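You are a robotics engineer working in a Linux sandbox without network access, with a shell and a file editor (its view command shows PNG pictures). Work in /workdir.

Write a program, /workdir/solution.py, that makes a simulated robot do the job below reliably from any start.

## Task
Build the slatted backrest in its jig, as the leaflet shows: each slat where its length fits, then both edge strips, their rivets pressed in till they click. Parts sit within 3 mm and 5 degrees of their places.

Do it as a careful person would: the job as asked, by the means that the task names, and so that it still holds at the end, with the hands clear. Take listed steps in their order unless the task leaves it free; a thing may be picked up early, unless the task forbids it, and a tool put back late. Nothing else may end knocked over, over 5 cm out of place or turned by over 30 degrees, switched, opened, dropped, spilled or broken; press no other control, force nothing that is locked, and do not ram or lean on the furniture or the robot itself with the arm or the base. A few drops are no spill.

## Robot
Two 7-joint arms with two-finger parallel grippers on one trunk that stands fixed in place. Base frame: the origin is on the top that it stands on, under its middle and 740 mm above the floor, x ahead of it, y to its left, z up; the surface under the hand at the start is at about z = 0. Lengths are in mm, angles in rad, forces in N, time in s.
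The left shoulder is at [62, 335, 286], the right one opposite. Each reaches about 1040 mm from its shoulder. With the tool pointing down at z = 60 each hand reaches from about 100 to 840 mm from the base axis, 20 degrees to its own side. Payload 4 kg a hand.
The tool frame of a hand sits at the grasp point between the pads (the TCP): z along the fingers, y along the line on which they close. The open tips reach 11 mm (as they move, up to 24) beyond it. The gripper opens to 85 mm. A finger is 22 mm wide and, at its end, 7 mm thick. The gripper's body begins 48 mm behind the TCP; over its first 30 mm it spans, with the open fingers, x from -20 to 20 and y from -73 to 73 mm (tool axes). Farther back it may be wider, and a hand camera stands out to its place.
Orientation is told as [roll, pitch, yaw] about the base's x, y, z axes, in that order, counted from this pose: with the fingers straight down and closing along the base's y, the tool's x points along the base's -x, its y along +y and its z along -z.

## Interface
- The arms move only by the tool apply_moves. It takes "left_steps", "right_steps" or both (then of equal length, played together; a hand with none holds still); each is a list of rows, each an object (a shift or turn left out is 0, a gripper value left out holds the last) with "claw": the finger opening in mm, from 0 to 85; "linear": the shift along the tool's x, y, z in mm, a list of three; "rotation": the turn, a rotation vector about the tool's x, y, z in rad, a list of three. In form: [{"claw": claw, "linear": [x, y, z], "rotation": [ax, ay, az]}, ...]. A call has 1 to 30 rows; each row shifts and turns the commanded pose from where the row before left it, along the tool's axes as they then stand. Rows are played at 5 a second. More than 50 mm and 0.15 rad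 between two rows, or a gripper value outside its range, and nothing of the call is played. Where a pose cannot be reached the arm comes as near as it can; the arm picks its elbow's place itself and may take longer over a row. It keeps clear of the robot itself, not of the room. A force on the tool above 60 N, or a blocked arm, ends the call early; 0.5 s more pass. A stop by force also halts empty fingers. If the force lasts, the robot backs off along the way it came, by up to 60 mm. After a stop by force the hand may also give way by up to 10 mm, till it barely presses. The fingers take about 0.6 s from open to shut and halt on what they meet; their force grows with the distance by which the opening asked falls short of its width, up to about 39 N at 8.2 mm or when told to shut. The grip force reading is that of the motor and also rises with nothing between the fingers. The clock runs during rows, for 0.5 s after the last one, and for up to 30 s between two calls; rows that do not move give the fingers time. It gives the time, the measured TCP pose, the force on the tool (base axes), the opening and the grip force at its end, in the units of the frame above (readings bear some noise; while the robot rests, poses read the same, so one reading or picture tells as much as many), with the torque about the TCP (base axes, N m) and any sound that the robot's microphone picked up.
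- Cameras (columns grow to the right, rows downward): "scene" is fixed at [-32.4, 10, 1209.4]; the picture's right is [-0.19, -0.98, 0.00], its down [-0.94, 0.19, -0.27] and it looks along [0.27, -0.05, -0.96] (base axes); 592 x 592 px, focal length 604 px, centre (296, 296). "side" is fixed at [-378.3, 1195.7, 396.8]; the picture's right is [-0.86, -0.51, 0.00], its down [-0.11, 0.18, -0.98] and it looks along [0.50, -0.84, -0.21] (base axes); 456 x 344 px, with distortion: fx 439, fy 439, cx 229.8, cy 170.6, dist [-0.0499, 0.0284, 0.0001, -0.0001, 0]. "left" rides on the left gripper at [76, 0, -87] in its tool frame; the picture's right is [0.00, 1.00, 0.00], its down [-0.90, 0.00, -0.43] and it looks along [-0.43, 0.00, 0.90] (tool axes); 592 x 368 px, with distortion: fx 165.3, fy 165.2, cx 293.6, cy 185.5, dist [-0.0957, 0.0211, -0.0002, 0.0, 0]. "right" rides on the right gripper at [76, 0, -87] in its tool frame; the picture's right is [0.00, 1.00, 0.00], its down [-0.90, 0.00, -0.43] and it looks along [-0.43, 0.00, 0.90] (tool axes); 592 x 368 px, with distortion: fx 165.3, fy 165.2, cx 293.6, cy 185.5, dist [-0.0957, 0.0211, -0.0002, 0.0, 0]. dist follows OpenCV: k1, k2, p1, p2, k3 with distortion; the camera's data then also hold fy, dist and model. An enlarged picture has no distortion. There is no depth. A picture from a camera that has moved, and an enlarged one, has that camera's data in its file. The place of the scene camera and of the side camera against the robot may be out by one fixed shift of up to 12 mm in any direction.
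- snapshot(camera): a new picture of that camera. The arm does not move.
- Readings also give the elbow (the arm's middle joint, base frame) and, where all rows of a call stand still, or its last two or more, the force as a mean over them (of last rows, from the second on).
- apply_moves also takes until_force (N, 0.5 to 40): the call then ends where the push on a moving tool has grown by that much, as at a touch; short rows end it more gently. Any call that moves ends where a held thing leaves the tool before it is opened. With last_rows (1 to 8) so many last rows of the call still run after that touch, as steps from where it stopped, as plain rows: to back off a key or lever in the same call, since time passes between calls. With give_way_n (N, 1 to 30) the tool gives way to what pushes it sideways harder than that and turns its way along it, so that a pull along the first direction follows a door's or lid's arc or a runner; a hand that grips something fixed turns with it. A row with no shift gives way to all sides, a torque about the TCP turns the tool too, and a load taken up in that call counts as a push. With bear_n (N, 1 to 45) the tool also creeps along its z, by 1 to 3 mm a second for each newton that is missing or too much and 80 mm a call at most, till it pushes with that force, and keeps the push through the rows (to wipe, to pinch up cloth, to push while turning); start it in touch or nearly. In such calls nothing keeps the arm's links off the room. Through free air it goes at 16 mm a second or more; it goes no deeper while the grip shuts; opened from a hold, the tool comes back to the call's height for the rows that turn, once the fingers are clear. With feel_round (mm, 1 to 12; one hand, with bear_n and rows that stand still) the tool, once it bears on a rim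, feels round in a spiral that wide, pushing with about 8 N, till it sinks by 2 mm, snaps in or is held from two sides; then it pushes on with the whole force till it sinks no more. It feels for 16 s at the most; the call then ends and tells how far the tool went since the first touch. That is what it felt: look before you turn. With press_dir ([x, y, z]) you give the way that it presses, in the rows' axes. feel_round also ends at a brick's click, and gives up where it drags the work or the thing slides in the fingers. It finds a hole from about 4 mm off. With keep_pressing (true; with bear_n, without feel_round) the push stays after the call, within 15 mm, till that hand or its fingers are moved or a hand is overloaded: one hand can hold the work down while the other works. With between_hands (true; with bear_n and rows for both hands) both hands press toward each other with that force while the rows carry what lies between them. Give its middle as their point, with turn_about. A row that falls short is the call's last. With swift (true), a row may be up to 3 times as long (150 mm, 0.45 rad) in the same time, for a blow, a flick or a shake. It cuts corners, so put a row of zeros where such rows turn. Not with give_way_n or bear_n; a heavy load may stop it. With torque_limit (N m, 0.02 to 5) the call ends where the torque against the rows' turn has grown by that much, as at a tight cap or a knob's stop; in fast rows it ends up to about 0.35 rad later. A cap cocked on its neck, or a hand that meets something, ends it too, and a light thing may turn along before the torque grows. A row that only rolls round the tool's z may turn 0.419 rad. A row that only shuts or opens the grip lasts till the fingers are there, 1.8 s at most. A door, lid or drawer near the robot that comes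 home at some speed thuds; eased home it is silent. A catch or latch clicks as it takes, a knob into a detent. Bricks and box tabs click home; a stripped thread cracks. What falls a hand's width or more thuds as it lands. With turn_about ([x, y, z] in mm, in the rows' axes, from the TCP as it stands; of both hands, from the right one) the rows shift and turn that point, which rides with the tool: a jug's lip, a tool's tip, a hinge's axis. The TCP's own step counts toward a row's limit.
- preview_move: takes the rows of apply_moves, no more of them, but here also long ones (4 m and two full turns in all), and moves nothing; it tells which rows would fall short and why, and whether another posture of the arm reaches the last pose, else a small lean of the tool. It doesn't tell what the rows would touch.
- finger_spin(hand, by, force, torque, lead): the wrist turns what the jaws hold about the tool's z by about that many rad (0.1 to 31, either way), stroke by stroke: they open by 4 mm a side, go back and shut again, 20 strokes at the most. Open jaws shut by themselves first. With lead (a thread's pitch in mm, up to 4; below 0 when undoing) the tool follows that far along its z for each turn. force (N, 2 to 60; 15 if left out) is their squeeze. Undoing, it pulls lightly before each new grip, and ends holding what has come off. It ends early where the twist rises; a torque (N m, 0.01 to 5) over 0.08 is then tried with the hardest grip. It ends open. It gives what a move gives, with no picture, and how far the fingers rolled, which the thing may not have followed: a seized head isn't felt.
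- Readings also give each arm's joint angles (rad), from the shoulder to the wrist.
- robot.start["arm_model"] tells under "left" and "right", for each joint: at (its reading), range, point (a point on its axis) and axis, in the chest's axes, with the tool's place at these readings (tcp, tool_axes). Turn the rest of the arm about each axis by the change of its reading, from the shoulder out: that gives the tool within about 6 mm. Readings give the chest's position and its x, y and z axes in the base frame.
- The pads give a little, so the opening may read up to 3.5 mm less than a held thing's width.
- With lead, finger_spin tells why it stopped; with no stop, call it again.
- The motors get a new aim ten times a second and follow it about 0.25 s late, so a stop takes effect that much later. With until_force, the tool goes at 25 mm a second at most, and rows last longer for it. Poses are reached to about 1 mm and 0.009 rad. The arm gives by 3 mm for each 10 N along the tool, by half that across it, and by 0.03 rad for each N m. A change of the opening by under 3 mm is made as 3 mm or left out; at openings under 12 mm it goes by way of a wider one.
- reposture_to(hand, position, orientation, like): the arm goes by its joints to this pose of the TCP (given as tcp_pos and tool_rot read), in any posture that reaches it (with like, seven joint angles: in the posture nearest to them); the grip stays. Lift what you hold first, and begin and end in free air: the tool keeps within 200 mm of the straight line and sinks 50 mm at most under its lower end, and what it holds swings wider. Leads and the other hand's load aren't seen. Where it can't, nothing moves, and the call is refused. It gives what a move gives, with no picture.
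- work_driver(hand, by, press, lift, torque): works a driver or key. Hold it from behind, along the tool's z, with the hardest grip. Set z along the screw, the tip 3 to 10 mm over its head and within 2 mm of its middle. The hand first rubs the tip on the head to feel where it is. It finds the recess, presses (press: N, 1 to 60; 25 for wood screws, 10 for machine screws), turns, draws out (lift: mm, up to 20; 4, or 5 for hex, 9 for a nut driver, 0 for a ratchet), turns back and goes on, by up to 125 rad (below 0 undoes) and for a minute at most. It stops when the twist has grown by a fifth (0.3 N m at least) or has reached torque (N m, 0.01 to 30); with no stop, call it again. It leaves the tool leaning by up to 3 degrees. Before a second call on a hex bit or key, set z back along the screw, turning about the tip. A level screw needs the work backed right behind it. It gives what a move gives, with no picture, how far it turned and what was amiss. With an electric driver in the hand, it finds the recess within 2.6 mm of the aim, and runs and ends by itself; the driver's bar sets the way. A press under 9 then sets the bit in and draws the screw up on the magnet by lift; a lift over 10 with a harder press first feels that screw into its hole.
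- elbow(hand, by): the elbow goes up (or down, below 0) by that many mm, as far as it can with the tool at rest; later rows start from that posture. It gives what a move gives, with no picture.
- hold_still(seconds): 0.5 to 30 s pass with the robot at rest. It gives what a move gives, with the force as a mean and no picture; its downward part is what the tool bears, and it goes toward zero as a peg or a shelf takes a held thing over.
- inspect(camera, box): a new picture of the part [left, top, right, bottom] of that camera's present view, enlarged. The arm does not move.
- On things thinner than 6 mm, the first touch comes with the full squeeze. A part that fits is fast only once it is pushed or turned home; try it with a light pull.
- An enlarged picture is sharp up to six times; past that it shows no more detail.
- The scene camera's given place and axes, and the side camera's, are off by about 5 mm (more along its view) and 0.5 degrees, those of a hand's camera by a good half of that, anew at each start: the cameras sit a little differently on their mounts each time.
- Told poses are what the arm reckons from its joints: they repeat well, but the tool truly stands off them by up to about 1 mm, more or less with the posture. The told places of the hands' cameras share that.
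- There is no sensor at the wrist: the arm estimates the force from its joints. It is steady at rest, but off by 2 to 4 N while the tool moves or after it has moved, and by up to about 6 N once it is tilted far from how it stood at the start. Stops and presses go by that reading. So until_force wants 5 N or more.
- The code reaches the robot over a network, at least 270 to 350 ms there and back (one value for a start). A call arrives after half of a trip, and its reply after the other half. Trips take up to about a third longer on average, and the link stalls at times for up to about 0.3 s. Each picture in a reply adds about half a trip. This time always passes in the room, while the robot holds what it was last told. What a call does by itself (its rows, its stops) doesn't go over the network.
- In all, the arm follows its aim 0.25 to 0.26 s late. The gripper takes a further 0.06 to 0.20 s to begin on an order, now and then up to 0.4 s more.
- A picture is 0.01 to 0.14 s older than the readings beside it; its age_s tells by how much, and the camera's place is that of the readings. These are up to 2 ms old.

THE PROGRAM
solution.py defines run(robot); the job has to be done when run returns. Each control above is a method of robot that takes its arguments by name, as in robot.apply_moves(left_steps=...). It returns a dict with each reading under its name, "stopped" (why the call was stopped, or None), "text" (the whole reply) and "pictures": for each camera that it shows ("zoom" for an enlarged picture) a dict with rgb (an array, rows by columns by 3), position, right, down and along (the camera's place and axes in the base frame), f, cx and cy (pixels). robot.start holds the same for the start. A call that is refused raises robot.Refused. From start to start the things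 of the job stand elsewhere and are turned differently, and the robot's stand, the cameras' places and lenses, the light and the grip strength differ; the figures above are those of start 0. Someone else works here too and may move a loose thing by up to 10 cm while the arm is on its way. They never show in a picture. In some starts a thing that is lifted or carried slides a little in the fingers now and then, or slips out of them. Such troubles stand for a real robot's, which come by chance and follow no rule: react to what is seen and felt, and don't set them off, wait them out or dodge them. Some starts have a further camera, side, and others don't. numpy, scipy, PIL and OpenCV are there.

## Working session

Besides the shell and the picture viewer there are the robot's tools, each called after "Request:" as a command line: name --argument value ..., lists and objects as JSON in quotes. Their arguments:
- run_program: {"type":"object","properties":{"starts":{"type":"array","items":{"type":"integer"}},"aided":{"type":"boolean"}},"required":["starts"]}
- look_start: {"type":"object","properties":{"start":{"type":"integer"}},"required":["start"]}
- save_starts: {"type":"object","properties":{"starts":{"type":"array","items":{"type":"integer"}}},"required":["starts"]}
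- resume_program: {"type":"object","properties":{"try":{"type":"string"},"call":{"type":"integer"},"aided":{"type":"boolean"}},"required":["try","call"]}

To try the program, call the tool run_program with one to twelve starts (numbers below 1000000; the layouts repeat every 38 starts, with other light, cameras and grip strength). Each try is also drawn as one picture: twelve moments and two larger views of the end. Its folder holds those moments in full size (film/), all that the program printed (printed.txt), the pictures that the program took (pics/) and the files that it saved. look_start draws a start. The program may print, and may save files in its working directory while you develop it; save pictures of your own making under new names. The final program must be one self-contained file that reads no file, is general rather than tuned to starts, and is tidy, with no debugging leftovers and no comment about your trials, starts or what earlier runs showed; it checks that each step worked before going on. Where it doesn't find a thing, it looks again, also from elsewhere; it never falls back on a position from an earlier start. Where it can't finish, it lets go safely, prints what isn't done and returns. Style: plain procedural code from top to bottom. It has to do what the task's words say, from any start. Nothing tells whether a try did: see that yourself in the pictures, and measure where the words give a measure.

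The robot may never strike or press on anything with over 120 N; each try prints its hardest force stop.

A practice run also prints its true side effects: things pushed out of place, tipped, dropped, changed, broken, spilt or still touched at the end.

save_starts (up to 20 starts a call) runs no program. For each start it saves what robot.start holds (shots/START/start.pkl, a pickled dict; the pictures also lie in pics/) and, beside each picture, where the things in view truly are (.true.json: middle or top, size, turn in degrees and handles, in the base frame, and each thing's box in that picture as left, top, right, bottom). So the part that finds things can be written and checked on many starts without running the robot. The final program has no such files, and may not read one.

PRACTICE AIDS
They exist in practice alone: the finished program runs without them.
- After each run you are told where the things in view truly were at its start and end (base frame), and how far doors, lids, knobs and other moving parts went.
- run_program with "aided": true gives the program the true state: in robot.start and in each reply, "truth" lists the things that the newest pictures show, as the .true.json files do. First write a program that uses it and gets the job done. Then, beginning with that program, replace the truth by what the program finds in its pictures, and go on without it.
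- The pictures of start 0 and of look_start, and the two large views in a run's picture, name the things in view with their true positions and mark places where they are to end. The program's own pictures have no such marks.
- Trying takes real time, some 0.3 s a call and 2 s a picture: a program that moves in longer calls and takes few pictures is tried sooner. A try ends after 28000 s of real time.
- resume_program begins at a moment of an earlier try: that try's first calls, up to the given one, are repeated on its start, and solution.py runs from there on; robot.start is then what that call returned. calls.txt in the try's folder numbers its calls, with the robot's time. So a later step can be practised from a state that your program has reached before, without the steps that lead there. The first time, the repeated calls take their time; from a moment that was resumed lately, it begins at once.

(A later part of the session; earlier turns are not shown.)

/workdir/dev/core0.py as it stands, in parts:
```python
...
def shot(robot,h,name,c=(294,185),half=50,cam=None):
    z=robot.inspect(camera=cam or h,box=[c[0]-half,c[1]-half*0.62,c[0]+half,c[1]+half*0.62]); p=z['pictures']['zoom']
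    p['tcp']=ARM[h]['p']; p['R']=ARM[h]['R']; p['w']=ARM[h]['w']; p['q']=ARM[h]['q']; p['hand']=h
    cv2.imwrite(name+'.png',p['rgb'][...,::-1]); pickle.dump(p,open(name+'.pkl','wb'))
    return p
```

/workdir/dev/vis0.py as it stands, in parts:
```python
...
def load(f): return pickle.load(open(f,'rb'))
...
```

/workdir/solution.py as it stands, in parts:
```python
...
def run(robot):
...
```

View /workdir/view/a.png

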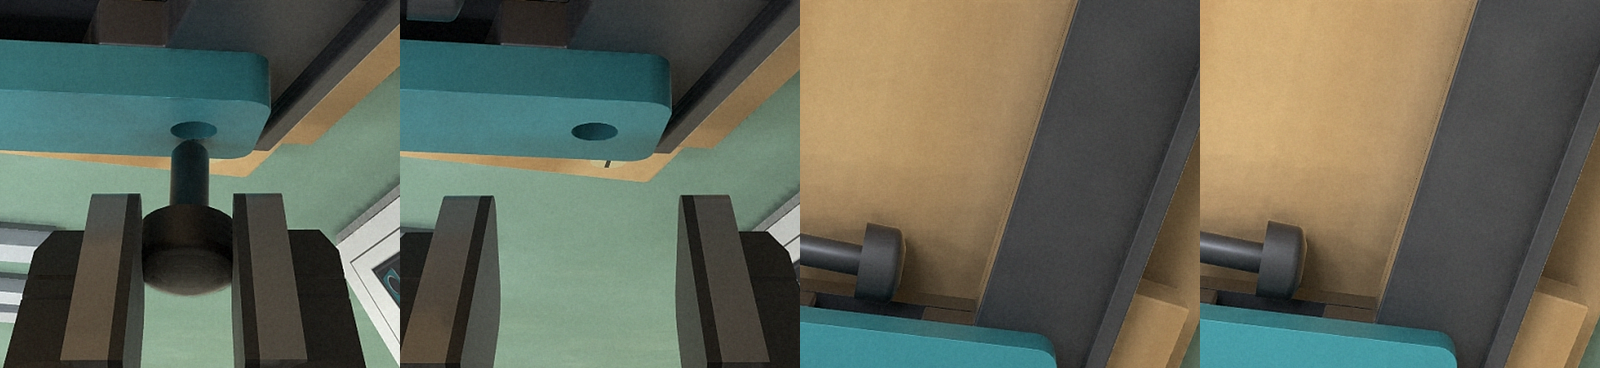

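```bash
mkdir -p /workdir/src; cd /workdir/src; cat > a_base.py <<'E'
"""Build the slatted backrest: seven slats, two edge strips and four push rivets.

The hand cameras find and measure everything by fitting the outlines of the known parts to the
pictures. Lengths are in mm and angles in rad; a pose is a 4 x 4 matrix in the base frame.
"""
import heapq
import itertools
from types import SimpleNamespace

import cv2
import numpy as np
from numpy.linalg import inv, norm
from scipy import ndimage
from scipy.spatial.transform import Rotation

HANDS = ("right", "left")
UP = np.array([0.0, 0.0, 1.0])

# The parts. The frame's x points to its TOP end, and its z counts from the face under the strips.
SLAT_LENGTHS = 229.25 + 9.55 * np.arange(7)
SLAT_WIDTH, SLAT_PAD, SLAT_THICK, SLAT_HEIGHT = 20.0, 19.0, 7.5, 27.0
STRIP_LENGTH, STRIP_WIDTH, STRIP_THICK, STRIP_HOLE = 246.2, 24.0, 8.0, 112.6
HEAD_RADIUS, HEAD_THICK, DOME, SHANK_RADIUS, SHANK = 7.45, 6.0, 2.4, 2.9, 16.0
FRAME_END, FRAME_SIDE, FRAME_TAPER, FRAME_HEIGHT, FRAME_RIM = 130.1, 142.15, 0.17, 24.2, 3.35
POCKET_PITCH, POCKET_DEPTH, POCKET_PLAY = 28.0, 7.5, 0.55
HOLES = np.array([[111, -106.1, 0], [-111, -143.9, 0], [111, 106.1, 0], [-111, 143.9, 0]])

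# The arms. SIGNS turns joint readings into turns about z, y, z, y, z, y, z from the shoulder out.
SHOULDER = {"right": np.array([60.0, -330.0, 285.7]), "left": np.array([60.0, 330.0, 285.7])}
SIGNS = {"right": np.array([1, 1, -1, 1, -1, 1, -1]), "left": np.array([-1, 1, 1, 1, 1, 1, 1])}
UPPER_ARM, FOREARM, WRIST = 420.8, 314.4, 309.4
JOINT_LOW = np.array([-2.2, -2.0, -2.9, 0.45, -2.9, -1.9, -2.85])
JOINT_HIGH = np.array([2.2, 2.0, 2.9, 2.49, 2.9, 1.9, 2.85])
CAMERA_AT = np.array([76.0, 0.0, -87.0])

# All that is known during a run; run() fills it.
job = SimpleNamespace()


class Setback(Exception):
    """A step did not work; the part in question is to be looked for and tried again."""


# ---------------------------------------------------------------------------------------- poses

def pose(at=(0, 0, 0), heading=0.0, pitch=0.0, roll=0.0):
    result = np.eye(4)
    result[:3, :3] = Rotation.from_euler("ZYX", [heading, pitch, roll]).as_matrix()
    result[:3, 3] = at
    return result


def tool_pose(at, heading, lean=0.0, roll=0.0):
    """Fingers down with the camera on the side of heading; a positive lean raises the camera."""
    return pose(at, heading, -lean, np.pi + roll)


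def nudge(change):
    """The pose made of a shift and a rotation vector."""
    result = np.eye(4)
    result[:3, :3] = cv2.Rodrigues(np.array(change[3:6], float))[0]
    result[:3, 3] = change[:3]
    return result


def moved(base, shift):
    result = base.copy()
    result[:3, 3] += shift
    return result


def apply(base, points):
    return np.asarray(points, float) @ base[:3, :3].T + base[:3, 3]


def heading_of(vector):
    return np.arctan2(vector[1], vector[0])


def towards(heading):
    return np.array([np.cos(heading), np.sin(heading), 0.0])


def wrap(angle):
    return (angle + np.pi) % (2 * np.pi) - np.pi


def unit(vectors):
    return vectors / np.maximum(norm(vectors, axis=-1, keepdims=True), 1e-9)


# --------------------------------------------------------------------------------------- shapes
# A shape has convex pieces (its volume) and edge samples. A sample holds a point, the edge's
# direction and the normals of the two faces that meet there. It is seen where just one of the
# faces looks at the camera; the lip of a dark hollow is seen wherever its first face does.

def edge(start, end, first, second, step, lip=False):
    start, end = np.asarray(start, float), np.asarray(end, float)
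    count = max(1, round(norm(end - start) / step))
    points = start + (np.arange(count)[:, None] + 0.5) / count * (end - start)
    return np.c_[points, np.tile(np.r_[unit(end - start), first, second, lip], (count, 1))]


def ring(radius, count):
    angles = np.arange(count) * 2 * np.pi / count
    return radius * np.c_[np.cos(angles), np.sin(angles), np.zeros(count)]


def hole_lip(centre, radius, face):
    points = centre + ring(radius, 20)
    return [edge(a, b, face, unit(centre - (a + b) / 2), 9, True)
            for a, b in zip(points, np.roll(points, -1, 0))]


def prism_edges(outline, depth, step):
    """Edges of an outline, listed anticlockwise about depth, that is swept along depth."""
    axis = unit(depth)
    ends = np.roll(outline, -1, 0)
    sides = unit(np.cross(ends - outline, axis))
    edges = []
    for a, b, side, before in zip(outline, ends, sides, np.roll(sides, 1, 0)):
        edges += [edge(a, b, -axis, side, step), edge(a + depth, b + depth, axis, side, step),
                  edge(a, a + depth, side, before, step / 2)]
    return edges


def box(xs, ys, zs):
    return np.array(list(itertools.product(xs, ys, zs)), float)


def make_shape(colour, pieces, edges, **sizes):
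    return SimpleNamespace(colour=colour, pieces=pieces, points=np.vstack(pieces), edges=np.vstack(edges), **sizes)


def slat_top(length, x):
    """Height of a slat's upper face above its feet."""
    rise = np.maximum(1 - (x / (length / 2 - SLAT_PAD)) ** 2, 0)
    return SLAT_THICK + (SLAT_HEIGHT - SLAT_THICK) * rise


def slat_shape(length):
    """A slat along x, arch up, with its origin between its feet."""
    xs = np.r_[-length / 2, np.linspace(-1, 1, 13) * (length / 2 - SLAT_PAD), length / 2]
    top = np.c_[xs, np.full(len(xs), -SLAT_WIDTH / 2), slat_top(length, xs)]
    bottom = top - SLAT_THICK * UP
    across = np.array([0, SLAT_WIDTH, 0])
    sections = np.stack([top, bottom, top + across, bottom + across], 1)
    pieces = [np.vstack(pair) for pair in zip(sections, sections[1:])]
    edges = prism_edges(np.vstack([top, bottom[::-1]]), across, 3)
    return make_shape("slat", pieces, edges, length=length, width=SLAT_WIDTH, height=SLAT_HEIGHT)


def strip_shape():
    """A strip along x with its origin in the middle of its lower face."""
    corner = ring(5.0, 12)
    outline = np.array([corner[(3 * i + k) % 12] + [sx * (STRIP_LENGTH / 2 - 5), sy * (STRIP_WIDTH / 2 - 5), 0]
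                        for i, (sx, sy) in enumerate(((1, 1), (-1, 1), (-1, -1), (1, -1))) for k in range(4)])
    edges = prism_edges(outline, STRIP_THICK * UP, 3)
    for x in (-STRIP_HOLE, STRIP_HOLE):
        edges += hole_lip(np.array([x, 0, STRIP_THICK]), 3.45, UP)
    xs = np.linspace(-0.5, 0.5, 13) * STRIP_LENGTH
    pieces = [box(pair, (-STRIP_WIDTH / 2, STRIP_WIDTH / 2), (0, STRIP_THICK)) for pair in zip(xs, xs[1:])]
    return make_shape("strip", pieces, edges, length=STRIP_LENGTH, width=STRIP_WIDTH, height=STRIP_THICK)


def rivet_shape():
    """A rivet with its origin in the middle of its head and its shank along x."""
    under, tip = HEAD_THICK / 2, HEAD_THICK / 2 + SHANK
    head = [(-under - DOME, 0.01), (-under - 0.8 * DOME, 3.3), (-under - 0.35 * DOME, 6), (-under, HEAD_RADIUS),
            (under, HEAD_RADIUS)]
    shank = [(under, SHANK_RADIUS), (tip - 2, SHANK_RADIUS), (tip, 1.8), (tip, 0.01)]
    circle = np.roll(ring(1.0, 36), 1, 1)
    grid = np.array([radius * circle + [x, 0, 0] for x, radius in head + shank])
    ahead = np.roll(grid, -1, 1)
    faces = unit(np.cross((ahead - grid)[1:] + (ahead - grid)[:-1], grid[1:] - grid[:-1]))
    edges = []
    for i, k in itertools.product(range(len(faces)), range(36)):
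        edges.append(edge(grid[i, k], grid[i + 1, k], faces[i, k], faces[i, k - 1], 1.0))
        if i not in (0, len(head)):
            edges.append(edge(grid[i, k], ahead[i, k], faces[i, k], faces[i - 1, k], 1.0))
    pieces = [grid[:len(head), ::3].reshape(-1, 3), grid[len(head):, ::6].reshape(-1, 3)]
    return make_shape("dark", pieces, edges)


def frame_outline(inset, z):
    end, side = FRAME_END - inset, FRAME_SIDE - inset
    return np.array([[sx * end, sy * (side - FRAME_TAPER * sx * end), z]
                     for sx, sy in ((1, 1), (-1, 1), (-1, -1), (1, -1))])


def frame_shape():
    """The frame's rim, holes and pockets; the pieces also cover the jig and the rivet holder."""
    outer, rim, face, inner = (frame_outline(*a) for a in ((0, FRAME_RIM), (3, FRAME_RIM), (0, 0), (26, 0)))
    pieces, edges = [], []
    for i in range(4):
        side = unit(np.cross(outer[i] - outer[i - 1], UP))
        edges.append(edge(outer[i - 1], outer[i], UP, side, 2))
        edges += hole_lip(HOLES[i], 3.33, UP)
        pieces += [np.vstack([a[[i - 1, i]], b[[i - 1, i]]]) for a, b in ((outer, rim), (face, inner))]
        pieces.append(box(outer[i, 0] + np.sign(outer[i, 0]) * np.array([-43, 13]),
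                          outer[i, 1] + np.sign(outer[i, 1]) * np.array([-43, 13 + 6 * (outer[i, 0] > 0)]), [-5]))
    for slot, sy in itertools.product(range(7), (1, -1)):
        x, y = POCKET_PITCH * (3 - slot), sy * (SLAT_LENGTHS[slot] / 2 + POCKET_PLAY)
        half = SLAT_WIDTH / 2 + POCKET_PLAY
        edges.append(edge([x - 8, y, 0], [x + 8, y, 0], UP, [0, -sy, 0], 3, True))
        edges += [edge([x + sx * half, y - 2 * sy, 0], [x + sx * half, y - 13 * sy, 0], UP, [-sx, 0, 0], 3, True)
                  for sx in (1, -1)]
    pieces += [box((-148.5, 148.5), (-184, 184), [9 - FRAME_HEIGHT]), box((-125, 65), (-238, -212), [12 - FRAME_HEIGHT])]
    return make_shape("dark", pieces, edges)


def tip_reach(opening):
    """How far the finger tips stand beyond the TCP."""
    return float(np.interp(opening, [0, 20, 40, 60, 85], [24.4, 24.3, 22.6, 19.2, 11.2]))


def gripper_pieces(opening):
    """Pads, fingers, linkages and palm in the tool frame."""
    y, z = opening / 2, tip_reach(opening)
    sections = [(11, [(y, z), (y + 6.5, z), (y + 6.5, z - 38), (y, z - 38)]),
                (8, [(y + 6, z - 7), (y + 14, z - 8), (y + 14, z - 45), (y + 6, z - 45)]),
                (19.5, [(y, z - 39), (y + 15, z - 36), (24, -88), (6, -88)]),
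                (13, [(y + 8, z - 36), (y + 27, z - 42), (y / 4 + 64, z / 2 - 80), (58, -92), (15, -92)])]
    pieces = [np.array([[sx * half, sy * b, c] for sx in (1, -1) for b, c in section])
              for half, section in sections for sy in (1, -1)]
    return pieces + [np.vstack([box((-19, 19), (-15, 15), [-48]), box((-30, 30), (-42, 42), [-90])])]


def pad_shape(opening):
    """The camera's side of the two light pads in the tool frame."""
    y, z = opening / 2, tip_reach(opening) - 3.3
    edges = []
    for sy in (1, -1):
        outside = sy * (y + 6.5)
        edges += [edge([11, outside, z - 2], [11, outside, z - 32], [1, 0, 0], [0, sy, 0], 1, True),
                  edge([11, sy * (y + 2), z - 33.95], [11, sy * (y + 6), z - 33.95], [1, 0, 0], -UP, 0.3, True),
                  edge([11, sy * (y + 2), z], [11, sy * (y + 6), z], [1, 0, 0], UP, 0.3)]
    return make_shape("dark", gripper_pieces(opening), edges)


SLATS = [slat_shape(length) for length in SLAT_LENGTHS]
STRIP, RIVET, FRAME = strip_shape(), rivet_shape(), frame_shape()
E
cat > c_vision.py <<'E'
# ------------------------------------------------------------------------------------- pictures

def view_of(picture):
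    """The pose that takes base coordinates to camera coordinates."""
    return inv(picture.told @ job.mount[picture.hand])


def pixels(picture, points):
    """Picture places of points in camera coordinates."""
    return picture.centre + picture.f * points[..., :2] / np.maximum(points[..., 2:], 1.0)


def project(picture, points):
    return pixels(picture, apply(view_of(picture), points))


def ground_points(picture, places, z):
    """Where the rays through picture places come down to the height z."""
    camera = inv(view_of(picture))
    rays = np.c_[(np.atleast_2d(places) - picture.centre) / picture.f, np.ones(np.size(places) // 2)] @ camera[:3, :3].T
    return camera[:3, 3] + rays * ((z - camera[2, 3]) / np.minimum(rays[:, 2], -0.05))[:, None]


def sample(image, places, smooth=True):
    """Image values at an array of picture places; 0 outside the image."""
    grid = np.clip(places, -9999, 9999).astype(np.float32)
    return cv2.remap(image, grid[..., 0], grid[..., 1], cv2.INTER_LINEAR if smooth else cv2.INTER_NEAREST)


def fill(mask, corners, value=1):
    hull = cv2.convexHull(np.round(8 * np.clip(corners, -9999, 9999)).astype(np.int32))
    return cv2.fillConvexPoly(mask, hull, value, shift=3)


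def silhouette(picture, pieces, where, grow=0):
    mask = np.zeros(picture.rgb.shape[:2], np.uint8)
    view = view_of(picture) @ where
    for piece in pieces:
        points = apply(view, piece)
        if points[:, 2].min() > 1:
            fill(mask, pixels(picture, points))
    return cv2.dilate(mask, disc(grow))


def disc(radius):
    size = 2 * int(round(radius)) + 1
    return cv2.getStructuringElement(cv2.MORPH_ELLIPSE, (size, size))


def tones(rgb):
    """Per pixel: lack of green, warmth and brightness, as logarithms."""
    red, green, blue = np.moveaxis(np.log(cv2.GaussianBlur(rgb, (0, 0), 1.0) + 2), -1, 0)
    return np.dstack([red + blue - 2 * green, red - blue, green])


def table_tone(rgb):
    """The commonest greenish tone of a wide picture."""
    values = tones(rgb).reshape(-1, 3)
    values = values[(values[:, 2] > 3.7) & (values[:, 2] < 5.45)]
    values = values[values[:, 0] < np.percentile(values[:, 0], 15) + 0.1]
    return np.median(values, 0)


def colour_maps(rgb, table):
    """How much each pixel looks like the table, wood, a strip, a slat or a dark part (0 to 1)."""
    grey, warm, light = np.moveaxis(tones(rgb) - table.astype(np.float32), -1, 0)

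    def above(values, level, width):
        return np.clip(0.5 + (values - level) / width, 0, 1)

    strip, wood = above(-warm, 0.40, 0.2), above(warm, 0.38, 0.2)
    neutral = above(grey, 0.17, 0.12) * (1 - strip) * (1 - wood)
    green = (1 - neutral) * (1 - strip) * (1 - wood)
    backdrop = ((neutral < 0.3) & (light > -1.0)).astype(np.float32)
    level = cv2.blur(light * backdrop, (121, 121)) / (cv2.blur(backdrop, (121, 121)) + 0.02)
    bright = above(light - level, -0.28, 0.2)
    dark = np.maximum(neutral * (1 - bright), above(level - light, 1.0, 0.3))
    return {"table": green * (1 - dark), "wood": wood * (1 - dark), "strip": strip * (1 - dark),
            "slat": neutral * bright, "dark": dark}


def develop(hand, shot, tool, opening):
    """Turn a picture of the robot's into one with camera pose, colour maps and the mask of what is in view."""
    told = np.eye(4)
    told[:3, :3] = Rotation.from_matrix(np.c_[shot["right"], shot["down"], shot["along"]]).as_matrix()
    told[:3, 3] = shot["position"]
    picture = SimpleNamespace(hand=hand, rgb=np.asarray(shot["rgb"], np.float32), told=told, tool=tool, f=shot["f"],
                              centre=np.array([shot["cx"], shot["cy"]]) - 0.5, opening=opening)
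    if hand not in job.table_tone:
        job.table_tone[hand] = table_tone(picture.rgb)
    picture.colours = colour_maps(picture.rgb, job.table_tone[hand])
    margin = picture.f * (0.004 if hand in job.calibrated else 0.05)
    picture.open = 1 - silhouette(picture, gripper_pieces(opening), tool, margin + 1)
    picture.open[:4] = picture.open[-4:] = picture.open[:, :4] = picture.open[:, -4:] = 0
    return picture


# ------------------------------------------------------------------------------ fitting outlines

def visible_edges(picture, shape, view, mask):
    """The shape's edge samples that can be seen: points, picture places, outward normals, lip flags."""
    edges = shape.edges
    rays = inv(view)[:3, 3] - edges[:, :3]
    first, second = (edges[:, 6:9] * rays).sum(1) > 0, (edges[:, 9:12] * rays).sum(1) > 0
    lip = edges[:, 12] > 0
    edges = edges[np.where(lip, first, first & ~second if shape is FRAME else first != second)]
    points = apply(view, edges[:, :3])
    places = pixels(picture, points)
    along = pixels(picture, apply(view, edges[:, :3] + 0.1 * edges[:, 3:6])) - places
    normals = unit(along[:, ::-1] * [1, -1])
    outward = np.where(edges[:, 12:] > 0, edges[:, 9:12], edges[:, 6:9] + edges[:, 9:12])
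    outward = pixels(picture, apply(view, edges[:, :3] + 0.1 * outward)) - places
    normals *= np.where((normals * outward).sum(1) < 0, -1, 1)[:, None]
    keep = points[:, 2] > 20
    if keep.any():
        keep &= sample(mask, places[None], False)[0] > 0
    return edges[keep, :3], places[keep], normals[keep], edges[keep, 12] > 0


def find_edges(picture, colour, places, normals, lip, reach):
    """How far along its normal each edge lies from its expected place, and whether it is a clear one."""
    steps = np.arange(-np.ceil(reach) - 4, np.ceil(reach) + 4.1, 0.5)
    lines = places[:, None] + steps[None, :, None] * normals[:, None]
    along = (normals[:, ::-1] * [1, -1])[:, None]
    profile = sum(sample(picture.rgb, lines + k * along) for k in (-1, 0, 1)) / 3
    slope = 2 * ndimage.gaussian_filter1d(profile, 1.6, axis=1, order=1)
    strength = np.where(lip[:, None], -slope.sum(2) / np.sqrt(3), norm(slope, axis=2))
    member = sample(picture.colours[colour], lines)
    leaving = np.where(lip[:, None], 1, np.clip(np.roll(member, 5, 1) - np.roll(member, -5, 1), 0, 1))
    peak = (strength >= np.roll(strength, 1, 1)) & (strength > np.roll(strength, -1, 1)) & (abs(steps) <= reach)
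    height, width = picture.open.shape
    peak &= ((lines > 2) & (lines < [width - 3, height - 3])).all(2)
    score = peak * np.sqrt(np.maximum(strength, 0)) * (0.15 + leaving) * np.exp(-0.5 * (steps / reach) ** 2)
    rows, best = np.arange(len(places)), np.clip(score.argmax(1), 1, len(steps) - 2)
    before, top, after = (strength[rows, best + k] for k in (-1, 0, 1))
    offsets = steps[best] + 0.25 * np.clip((before - after) / np.minimum(before - 2 * top + after, -1e-6), -1, 1)
    clear = (score[rows, best] > 0) & (top > 2.0)
    return offsets, clear * (0.25 + 0.75 * leaving[rows, best])


def fit_outlines(sights, spread, reaches):
    """Find the small changes that lay outlines on their pictures.

    A sight is (picture, shape, mask, view), where view(changes) takes the shape to the camera.
    spread is each change's expected size, and reaches the search width of each round in mm.
    Gives the changes, the share of the outline that lies on an edge and the number of samples.
    """
    spread = np.asarray(spread, float)
    changes = np.zeros(len(spread))
    for reach_mm in reaches:
        matrix, pull = np.diag(spread ** -2.0), -changes / spread ** 2
        hits = count = 0
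        for picture, shape, mask, view in sights:
            points, places, normals, lip = visible_edges(picture, shape, view(changes), mask)
            if len(points) < 5:
                continue
            scale = picture.f / np.median(apply(view(changes), points)[:, 2])
            reach = max(2.0, reach_mm * scale)
            offsets, trust = find_edges(picture, shape.colour, places, normals, lip, reach)
            slopes = np.array([((pixels(picture, apply(view(changes + step), points)) - places) * normals).sum(1)
                               for step in np.diag(spread * 1e-3)]).T / (spread * 1e-3)
            weights = trust / (1 + (offsets / (0.35 * reach)) ** 2) ** 2 / max(1.0, 0.4 * reach) ** 2
            matrix += slopes.T @ (slopes * weights[:, None])
            pull += slopes.T @ (weights * offsets)
            hits += ((trust > 0.4) & (abs(offsets) < max(1.2, 0.5 * scale))).sum()
            count += len(points)
        changes += np.linalg.solve(matrix, pull)
    return changes, hits / max(count, 1), count


def locate(pictures, shape, guess, spread, reaches, masks=None):
    """Refine a shape's pose. spread: sideways, up, tilt, turn and, for a slat, stretch."""
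    sideways, height, tilt, turn, stretch = (*spread, 1e-6)[:5]

    def placed(changes):
        result = guess.copy()
        result[:3, :3] = nudge(changes)[:3, :3] @ guess[:3, :3]
        return moved(result, changes[:3])

    sights = [(picture, shape, mask, lambda c, view=view_of(picture): view @ placed(c) @ np.diag([1 + c[6], 1, 1, 1]))
              for picture, mask in zip(pictures, masks or [picture.open for picture in pictures])]
    changes, share, count = fit_outlines(sights, [sideways, sideways, height, tilt, tilt, turn, stretch], reaches)
    return SimpleNamespace(shape=shape, pose=placed(changes), stretch=1 + changes[6], share=share, count=count)
E
cd ..; cat > dev/off.py <<'E'
import pickle,sys
for f in ('a_base','c_vision'): exec(open(f'/workdir/src/{f}.py').read())
np.set_printoptions(precision=2,suppress=True,linewidth=170)
job.mount={h:np.eye(4) for h in HANDS}; job.table_tone={}; job.calibrated=set()
def old(f,hand='right'):
    p=pickle.load(open(f'/workdir/runs/{f}.pkl','rb')); T=np.eye(4); T[:3,:3]=p['R']; T[:3,3]=p['tcp']
    return develop(hand,p,T,p['w'])
def overlay(pic,items,hand=True):
    im=(255*(pic.rgb/255.)**0.7).astype(np.uint8).copy()
    if hand: cv2.drawContours(im,cv2.findContours(pic.open.copy(),cv2.RETR_LIST,cv2.CHAIN_APPROX_NONE)[0],-1,(255,255,0),1)
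    for sh,T in items:
        _,uv,n,lip=visible_edges(pic,sh,view_of(pic)@T,pic.open)
        for (u,v),l in zip(uv,lip): cv2.circle(im,(int(u*16),int(v*16)),10,(255,0,255) if l else (255,0,0),-1,cv2.LINE_AA,4)
    return im[:368]
def classes(pic):
    c=pic.colours; return np.clip(sum(c[k][...,None]*np.array(v) for k,v in dict(table=(0,140,0),wood=(200,130,30),strip=(0,200,255),slat=(255,255,255),dark=(120,0,120)).items()),0,255).astype(np.uint8)[:368]
def show(L,n=3,name='a',k=1.0):
    L=[x[:368] if x.shape[0]<380 else x for x in L]; L=L+[L[0]*0]*(-len(L)%n)
    im=np.vstack([np.hstack(L[i:i+n]) for i in range(0,len(L),n)])
    if k!=1: im=cv2.resize(im,None,fx=k,fy=k,interpolation=cv2.INTER_AREA)
    cv2.imwrite(f'/workdir/view/{name}.png',im[...,::-1])
def desc(T): return np.r_[T[:3,3],np.degrees(Rotation.from_matrix(T[:3,:3]).as_euler('ZYX'))]
E
cat > dev/t1.py <<'E'
exec(open('/workdir/dev/off.py').read())
import time
m=pickle.load(open('/workdir/dev/geo1.pkl','rb'))[0]
job.mount['right']=nudge(np.r_[m[:3],-m[3:]]); job.calibrated.add('right')
old('009_start14/a1'); print(job.table_tone)
L=[]
P=[old(f'013_start14/c{i}') for i in (2,3,4)]
for pit in (-0.05,0.3):
    t=time.time(); r=locate(P,RIVET,pose((480,-520,7.5),-0.9,pit),(3,1.5,0.2,0.2),(4,3,2,1.5,1,0.6,0.6)); print(desc(r.pose),r.share,r.count,time.time()-t)
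L+=[overlay(p,[(RIVET,r.pose)]) for p in P]
G=inv(P[2].tool)@r.pose; print('in hand',desc(G))
for n in ('c5','c6'):
    p=old('013_start14/'+n); q=locate([p],RIVET,p.tool@G,(1.5,1.5,0.1,0.1),(2,1.5,1,0.6,0.6)); print(desc(inv(p.tool)@q.pose),q.share,q.count,'tip',apply(q.pose,[19,0,0]),desc(q.pose))
s=locate([p],STRIP,pose((361,-140,23.6),0.169),(2,0.3,0.002,0.01),(2,1.5,1,0.6,0.6)); print(desc(s.pose),s.share,apply(s.pose,[112.6,0,8]))
L+=[overlay(p,[(RIVET,q.pose),(STRIP,s.pose)]),classes(p)]
P=[old(f'010_start14/a{i}') for i in (3,4)]
r=locate(P,SLATS[0],pose((445,-15,28),np.pi/2),(2,1,0.02,0.02),(4,3,2,1,0.6,0.6)); print(desc(r.pose),r.share,r.count)
f=locate(P,FRAME,pose((361,-15,23.6)),(2,0.3,0.001,0.01),(3,2,1,0.6,0.6)); print(desc(f.pose),f.share,f.count)
L+=[overlay(p,[(SLATS[0],r.pose),(FRAME,f.pose)]) for p in P]+[classes(P[0])]
p=old('007_start14/f85'); L.append(overlay(p,[(pad_shape(p.opening),p.tool)]))
show(L)
E
python3 dev/t1.py
```

```text
{'right': array([-0.34, -0.06,  4.82], dtype=float32)}
[ 480.73 -520.49    8.25  -52.31   -2.35   -4.29] 0.2581818181818182 275 0.028444528579711914
[ 480.49 -520.16    7.24  -51.84   17.65    1.27] 0.21951219512195122 287 0.027339458465576172
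in hand [  -5.08    0.18   22.23    1.33  -67.72 -179.87]
[  -4.78   -0.05   22.24    1.17  -64.92 -179.79] 0.17105263157894737 76 tip [ 491.65 -534.98   72.26] [ 480.29 -520.55   77.15  -51.78   14.91    1.22]
[  -5.33    0.14   21.98   -2.07  -66.25 -176.79] 0.15584415584415584 77 tip [ 473.38 -127.03   37.97] [ 472.   -121.79   56.18  -75.26   73.44  178.82]
[ 361.37 -139.64   23.36    9.78    0.06    0.03] 0.7971014492753623 [ 472.34 -120.51   31.23]
[445.27 -14.78  28.4   90.11   0.13  -0.33] 0.9736842105263158 76
[360.74 -15.36  23.61  -0.05  -0.01   0.01] 0.8163265306122449 147
```

```bash
cd /workdir && ls -la . src dev runs && cat src/a_base.py
```

```text
.:
total 44
drwxr-xr-x  9 agent agent 4096 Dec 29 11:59 .
drwxr-xr-x 22 root  root  4096 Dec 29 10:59 ..
drwxr-xr-x  2 agent agent 4096 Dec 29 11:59 dev
drwxr-xr-x  2 agent agent 4096 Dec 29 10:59 pics
drwxr-xr-x 17 agent agent 4096 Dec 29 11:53 runs
drwxr-xr-x 42 agent agent 4096 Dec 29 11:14 shots
-rw-r--r--  1 agent agent 5763 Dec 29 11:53 solution.py
drwxr-xr-x  2 agent agent 4096 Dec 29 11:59 src
drwxr-xr-x  3 agent agent 4096 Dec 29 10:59 start0
drwxr-xr-x  2 agent agent 4096 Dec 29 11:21 view

dev:
total 76
drwxr-xr-x 2 agent agent 4096 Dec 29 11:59 .
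drwxr-xr-x 9 agent agent 4096 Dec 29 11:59 ..
-rw-r--r-- 1 agent agent 1670 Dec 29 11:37 col.py
-rw-r--r-- 1 agent agent 4087 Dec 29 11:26 core0.py
-rw-r--r-- 1 agent agent 1391 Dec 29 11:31 geo1.pkl
-rw-r--r-- 1 agent agent 4552 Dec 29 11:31 geo1.py
-rw-r--r-- 1 agent agent 2994 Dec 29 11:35 geo2.py
-rw-r--r-- 1 agent agent 1131 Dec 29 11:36 geo3.py
-rw-r--r-- 1 agent agent 2317 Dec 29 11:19 kin0.py
-rw-r--r-- 1 agent agent 1063 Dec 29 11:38 layout.py
-rw-r--r-- 1 agent agent 1331 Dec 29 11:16 lib0.py
-rw-r--r-- 1 agent agent 1202 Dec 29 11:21 lib1.py
-rw-r--r-- 1 agent agent  459 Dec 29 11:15 mont.py
-rw-r--r-- 1 agent agent 1476 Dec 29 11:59 off.py
-rw-r--r-- 1 agent agent 1396 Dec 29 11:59 t1.py
-rw-r--r-- 1 agent agent  588 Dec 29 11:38 truth.py
-rw-r--r-- 1 agent agent 4271 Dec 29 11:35 vis0.py

runs:
total 68
drwxr-xr-x 17 agent agent 4096 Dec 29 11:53 .
drwxr-xr-x  9 agent agent 4096 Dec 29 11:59 ..
drwxr-xr-x  3 agent agent 4096 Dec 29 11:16 003_start27
drwxr-xr-x  4 agent agent 4096 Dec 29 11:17 004_start0
drwxr-xr-x  4 agent agent 4096 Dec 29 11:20 005_start0
drwxr-xr-x  4 agent agent 4096 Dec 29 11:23 006_start14
drwxr-xr-x  4 agent agent 4096 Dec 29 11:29 007_start14
drwxr-xr-x  4 agent agent 4096 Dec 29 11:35 008_start14
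drwxr-xr-x  4 agent agent 4096 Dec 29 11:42 009_start14
drwxr-xr-x  4 agent agent 4096 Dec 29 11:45 010_start0
drwxr-xr-x  4 agent agent 4096 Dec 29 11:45 010_start14
drwxr-xr-x  4 agent agent 4096 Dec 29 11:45 010_start2
drwxr-xr-x  4 agent agent 4096 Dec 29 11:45 010_start3
drwxr-xr-x  4 agent agent 4096 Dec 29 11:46 011_start14
drwxr-xr-x  4 agent agent 4096 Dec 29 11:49 012_start14
drwxr-xr-x  4 agent agent 4096 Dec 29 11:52 013_start14
drwxr-xr-x  4 agent agent 4096 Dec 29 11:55 014_start14

src:
total 32
drwxr-xr-x 2 agent agent  4096 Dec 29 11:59 .
drwxr-xr-x 9 agent agent  4096 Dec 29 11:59 ..
-rw-r--r-- 1 agent agent 10807 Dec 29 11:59 a_base.py
-rw-r--r-- 1 agent agent  9342 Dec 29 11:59 c_vision.py
"""Build the slatted backrest: seven slats, two edge strips and four push rivets.

The hand cameras find and measure everything by fitting the outlines of the known parts to the
pictures. Lengths are in mm and angles in rad; a pose is a 4 x 4 matrix in the base frame.
"""
import heapq
import itertools
from types import SimpleNamespace

import cv2
import numpy as np
from numpy.linalg import inv, norm
from scipy import ndimage
from scipy.spatial.transform import Rotation

HANDS = ("right", "left")
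UP = np.array([0.0, 0.0, 1.0])

# The parts. The frame's x points to its TOP end, and its z counts from the face under the strips.
SLAT_LENGTHS = 229.25 + 9.55 * np.arange(7)
SLAT_WIDTH, SLAT_PAD, SLAT_THICK, SLAT_HEIGHT = 20.0, 19.0, 7.5, 27.0
STRIP_LENGTH, STRIP_WIDTH, STRIP_THICK, STRIP_HOLE = 246.2, 24.0, 8.0, 112.6
HEAD_RADIUS, HEAD_THICK, DOME, SHANK_RADIUS, SHANK = 7.45, 6.0, 2.4, 2.9, 16.0
FRAME_END, FRAME_SIDE, FRAME_TAPER, FRAME_HEIGHT, FRAME_RIM = 130.1, 142.15, 0.17, 24.2, 3.35
POCKET_PITCH, POCKET_DEPTH, POCKET_PLAY = 28.0, 7.5, 0.55
HOLES = np.array([[111, -106.1, 0], [-111, -143.9, 0], [111, 106.1, 0], [-111, 143.9, 0]])

# The arms. SIGNS turns joint readings into turns about z, y, z, y, z, y, z from the shoulder out.
SHOULDER = {"right": np.array([60.0, -330.0, 285.7]), "left": np.array([60.0, 330.0, 285.7])}
SIGNS = {"right": np.array([1, 1, -1, 1, -1, 1, -1]), "left": np.array([-1, 1, 1, 1, 1, 1, 1])}
UPPER_ARM, FOREARM, WRIST = 420.8, 314.4, 309.4
JOINT_LOW = np.array([-2.2, -2.0, -2.9, 0.45, -2.9, -1.9, -2.85])
JOINT_HIGH = np.array([2.2, 2.0, 2.9, 2.49, 2.9, 1.9, 2.85])
CAMERA_AT = np.array([76.0, 0.0, -87.0])

# All that is known during a run; run() fills it.
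job = SimpleNamespace()


class Setback(Exception):
    """A step did not work; the part in question is to be looked for and tried again."""


# ---------------------------------------------------------------------------------------- poses

def pose(at=(0, 0, 0), heading=0.0, pitch=0.0, roll=0.0):
    result = np.eye(4)
    result[:3, :3] = Rotation.from_euler("ZYX", [heading, pitch, roll]).as_matrix()
    result[:3, 3] = at
    return result


def tool_pose(at, heading, lean=0.0, roll=0.0):
    """Fingers down with the camera on the side of heading; a positive lean raises the camera."""
    return pose(at, heading, -lean, np.pi + roll)


def nudge(change):
    """The pose made of a shift and a rotation vector."""
    result = np.eye(4)
    result[:3, :3] = cv2.Rodrigues(np.array(change[3:6], float))[0]
    result[:3, 3] = change[:3]
    return result


def moved(base, shift):
    result = base.copy()
    result[:3, 3] += shift
    return result


def apply(base, points):
    return np.asarray(points, float) @ base[:3, :3].T + base[:3, 3]


def heading_of(vector):
    return np.arctan2(vector[1], vector[0])


def towards(heading):
    return np.array([np.cos(heading), np.sin(heading), 0.0])


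def wrap(angle):
    return (angle + np.pi) % (2 * np.pi) - np.pi


def unit(vectors):
    return vectors / np.maximum(norm(vectors, axis=-1, keepdims=True), 1e-9)


# --------------------------------------------------------------------------------------- shapes
# A shape has convex pieces (its volume) and edge samples. A sample holds a point, the edge's
# direction and the normals of the two faces that meet there. It is seen where just one of the
# faces looks at the camera; the lip of a dark hollow is seen wherever its first face does.

def edge(start, end, first, second, step, lip=False):
    start, end = np.asarray(start, float), np.asarray(end, float)
    count = max(1, round(norm(end - start) / step))
    points = start + (np.arange(count)[:, None] + 0.5) / count * (end - start)
    return np.c_[points, np.tile(np.r_[unit(end - start), first, second, lip], (count, 1))]


def ring(radius, count):
    angles = np.arange(count) * 2 * np.pi / count
    return radius * np.c_[np.cos(angles), np.sin(angles), np.zeros(count)]


def hole_lip(centre, radius, face):
    points = centre + ring(radius, 20)
    return [edge(a, b, face, unit(centre - (a + b) / 2), 9, True)
            for a, b in zip(points, np.roll(points, -1, 0))]


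def prism_edges(outline, depth, step):
    """Edges of an outline, listed anticlockwise about depth, that is swept along depth."""
    axis = unit(depth)
    ends = np.roll(outline, -1, 0)
    sides = unit(np.cross(ends - outline, axis))
    edges = []
    for a, b, side, before in zip(outline, ends, sides, np.roll(sides, 1, 0)):
        edges += [edge(a, b, -axis, side, step), edge(a + depth, b + depth, axis, side, step),
                  edge(a, a + depth, side, before, step / 2)]
    return edges


def box(xs, ys, zs):
    return np.array(list(itertools.product(xs, ys, zs)), float)


def make_shape(colour, pieces, edges, **sizes):
    return SimpleNamespace(colour=colour, pieces=pieces, points=np.vstack(pieces), edges=np.vstack(edges), **sizes)


def slat_top(length, x):
    """Height of a slat's upper face above its feet."""
    rise = np.maximum(1 - (x / (length / 2 - SLAT_PAD)) ** 2, 0)
    return SLAT_THICK + (SLAT_HEIGHT - SLAT_THICK) * rise


def slat_shape(length):
    """A slat along x, arch up, with its origin between its feet."""
    xs = np.r_[-length / 2, np.linspace(-1, 1, 13) * (length / 2 - SLAT_PAD), length / 2]
    top = np.c_[xs, np.full(len(xs), -SLAT_WIDTH / 2), slat_top(length, xs)]
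    bottom = top - SLAT_THICK * UP
    across = np.array([0, SLAT_WIDTH, 0])
    sections = np.stack([top, bottom, top + across, bottom + across], 1)
    pieces = [np.vstack(pair) for pair in zip(sections, sections[1:])]
    edges = prism_edges(np.vstack([top, bottom[::-1]]), across, 3)
    return make_shape("slat", pieces, edges, length=length, width=SLAT_WIDTH, height=SLAT_HEIGHT)


def strip_shape():
    """A strip along x with its origin in the middle of its lower face."""
    corner = ring(5.0, 12)
    outline = np.array([corner[(3 * i + k) % 12] + [sx * (STRIP_LENGTH / 2 - 5), sy * (STRIP_WIDTH / 2 - 5), 0]
                        for i, (sx, sy) in enumerate(((1, 1), (-1, 1), (-1, -1), (1, -1))) for k in range(4)])
    edges = prism_edges(outline, STRIP_THICK * UP, 3)
    for x in (-STRIP_HOLE, STRIP_HOLE):
        edges += hole_lip(np.array([x, 0, STRIP_THICK]), 3.45, UP)
    xs = np.linspace(-0.5, 0.5, 13) * STRIP_LENGTH
    pieces = [box(pair, (-STRIP_WIDTH / 2, STRIP_WIDTH / 2), (0, STRIP_THICK)) for pair in zip(xs, xs[1:])]
    return make_shape("strip", pieces, edges, length=STRIP_LENGTH, width=STRIP_WIDTH, height=STRIP_THICK)


def rivet_shape():
    """A rivet with its origin in the middle of its head and its shank along x."""
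    under, tip = HEAD_THICK / 2, HEAD_THICK / 2 + SHANK
    head = [(-under - DOME, 0.01), (-under - 0.8 * DOME, 3.3), (-under - 0.35 * DOME, 6), (-under, HEAD_RADIUS),
            (under, HEAD_RADIUS)]
    shank = [(under, SHANK_RADIUS), (tip - 2, SHANK_RADIUS), (tip, 1.8), (tip, 0.01)]
    circle = np.roll(ring(1.0, 36), 1, 1)
    grid = np.array([radius * circle + [x, 0, 0] for x, radius in head + shank])
    ahead = np.roll(grid, -1, 1)
    faces = unit(np.cross((ahead - grid)[1:] + (ahead - grid)[:-1], grid[1:] - grid[:-1]))
    edges = []
    for i, k in itertools.product(range(len(faces)), range(36)):
        edges.append(edge(grid[i, k], grid[i + 1, k], faces[i, k], faces[i, k - 1], 1.0))
        if i not in (0, len(head)):
            edges.append(edge(grid[i, k], ahead[i, k], faces[i, k], faces[i - 1, k], 1.0))
    pieces = [grid[:len(head), ::3].reshape(-1, 3), grid[len(head):, ::6].reshape(-1, 3)]
    return make_shape("dark", pieces, edges)


def frame_outline(inset, z):
    end, side = FRAME_END - inset, FRAME_SIDE - inset
    return np.array([[sx * end, sy * (side - FRAME_TAPER * sx * end), z]
                     for sx, sy in ((1, 1), (-1, 1), (-1, -1), (1, -1))])


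def frame_shape():
    """The frame's rim, holes and pockets; the pieces also cover the jig and the rivet holder."""
    outer, rim, face, inner = (frame_outline(*a) for a in ((0, FRAME_RIM), (3, FRAME_RIM), (0, 0), (26, 0)))
    pieces, edges = [], []
    for i in range(4):
        side = unit(np.cross(outer[i] - outer[i - 1], UP))
        edges.append(edge(outer[i - 1], outer[i], UP, side, 2))
        edges += hole_lip(HOLES[i], 3.33, UP)
        pieces += [np.vstack([a[[i - 1, i]], b[[i - 1, i]]]) for a, b in ((outer, rim), (face, inner))]
        pieces.append(box(outer[i, 0] + np.sign(outer[i, 0]) * np.array([-43, 13]),
                          outer[i, 1] + np.sign(outer[i, 1]) * np.array([-43, 13 + 6 * (outer[i, 0] > 0)]), [-5]))
    for slot, sy in itertools.product(range(7), (1, -1)):
        x, y = POCKET_PITCH * (3 - slot), sy * (SLAT_LENGTHS[slot] / 2 + POCKET_PLAY)
        half = SLAT_WIDTH / 2 + POCKET_PLAY
        edges.append(edge([x - 8, y, 0], [x + 8, y, 0], UP, [0, -sy, 0], 3, True))
        edges += [edge([x + sx * half, y - 2 * sy, 0], [x + sx * half, y - 13 * sy, 0], UP, [-sx, 0, 0], 3, True)
                  for sx in (1, -1)]
    pieces += [box((-148.5, 148.5), (-184, 184), [9 - FRAME_HEIGHT]), box((-125, 65), (-238, -212), [12 - FRAME_HEIGHT])]
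    return make_shape("dark", pieces, edges)


def tip_reach(opening):
    """How far the finger tips stand beyond the TCP."""
    return float(np.interp(opening, [0, 20, 40, 60, 85], [24.4, 24.3, 22.6, 19.2, 11.2]))


def gripper_pieces(opening):
    """Pads, fingers, linkages and palm in the tool frame."""
    y, z = opening / 2, tip_reach(opening)
    sections = [(11, [(y, z), (y + 6.5, z), (y + 6.5, z - 38), (y, z - 38)]),
                (8, [(y + 6, z - 7), (y + 14, z - 8), (y + 14, z - 45), (y + 6, z - 45)]),
                (19.5, [(y, z - 39), (y + 15, z - 36), (24, -88), (6, -88)]),
                (13, [(y + 8, z - 36), (y + 27, z - 42), (y / 4 + 64, z / 2 - 80), (58, -92), (15, -92)])]
    pieces = [np.array([[sx * half, sy * b, c] for sx in (1, -1) for b, c in section])
              for half, section in sections for sy in (1, -1)]
    return pieces + [np.vstack([box((-19, 19), (-15, 15), [-48]), box((-30, 30), (-42, 42), [-90])])]


def pad_shape(opening):
    """The camera's side of the two light pads in the tool frame."""
    y, z = opening / 2, tip_reach(opening) - 3.3
    edges = []
    for sy in (1, -1):
        outside = sy * (y + 6.5)
        edges += [edge([11, outside, z - 2], [11, outside, z - 32], [1, 0, 0], [0, sy, 0], 1, True),
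                  edge([11, sy * (y + 2), z - 33.95], [11, sy * (y + 6), z - 33.95], [1, 0, 0], -UP, 0.3, True),
                  edge([11, sy * (y + 2), z], [11, sy * (y + 6), z], [1, 0, 0], UP, 0.3)]
    return make_shape("dark", gripper_pieces(opening), edges)


SLATS = [slat_shape(length) for length in SLAT_LENGTHS]
STRIP, RIVET, FRAME = strip_shape(), rivet_shape(), frame_shape()
```

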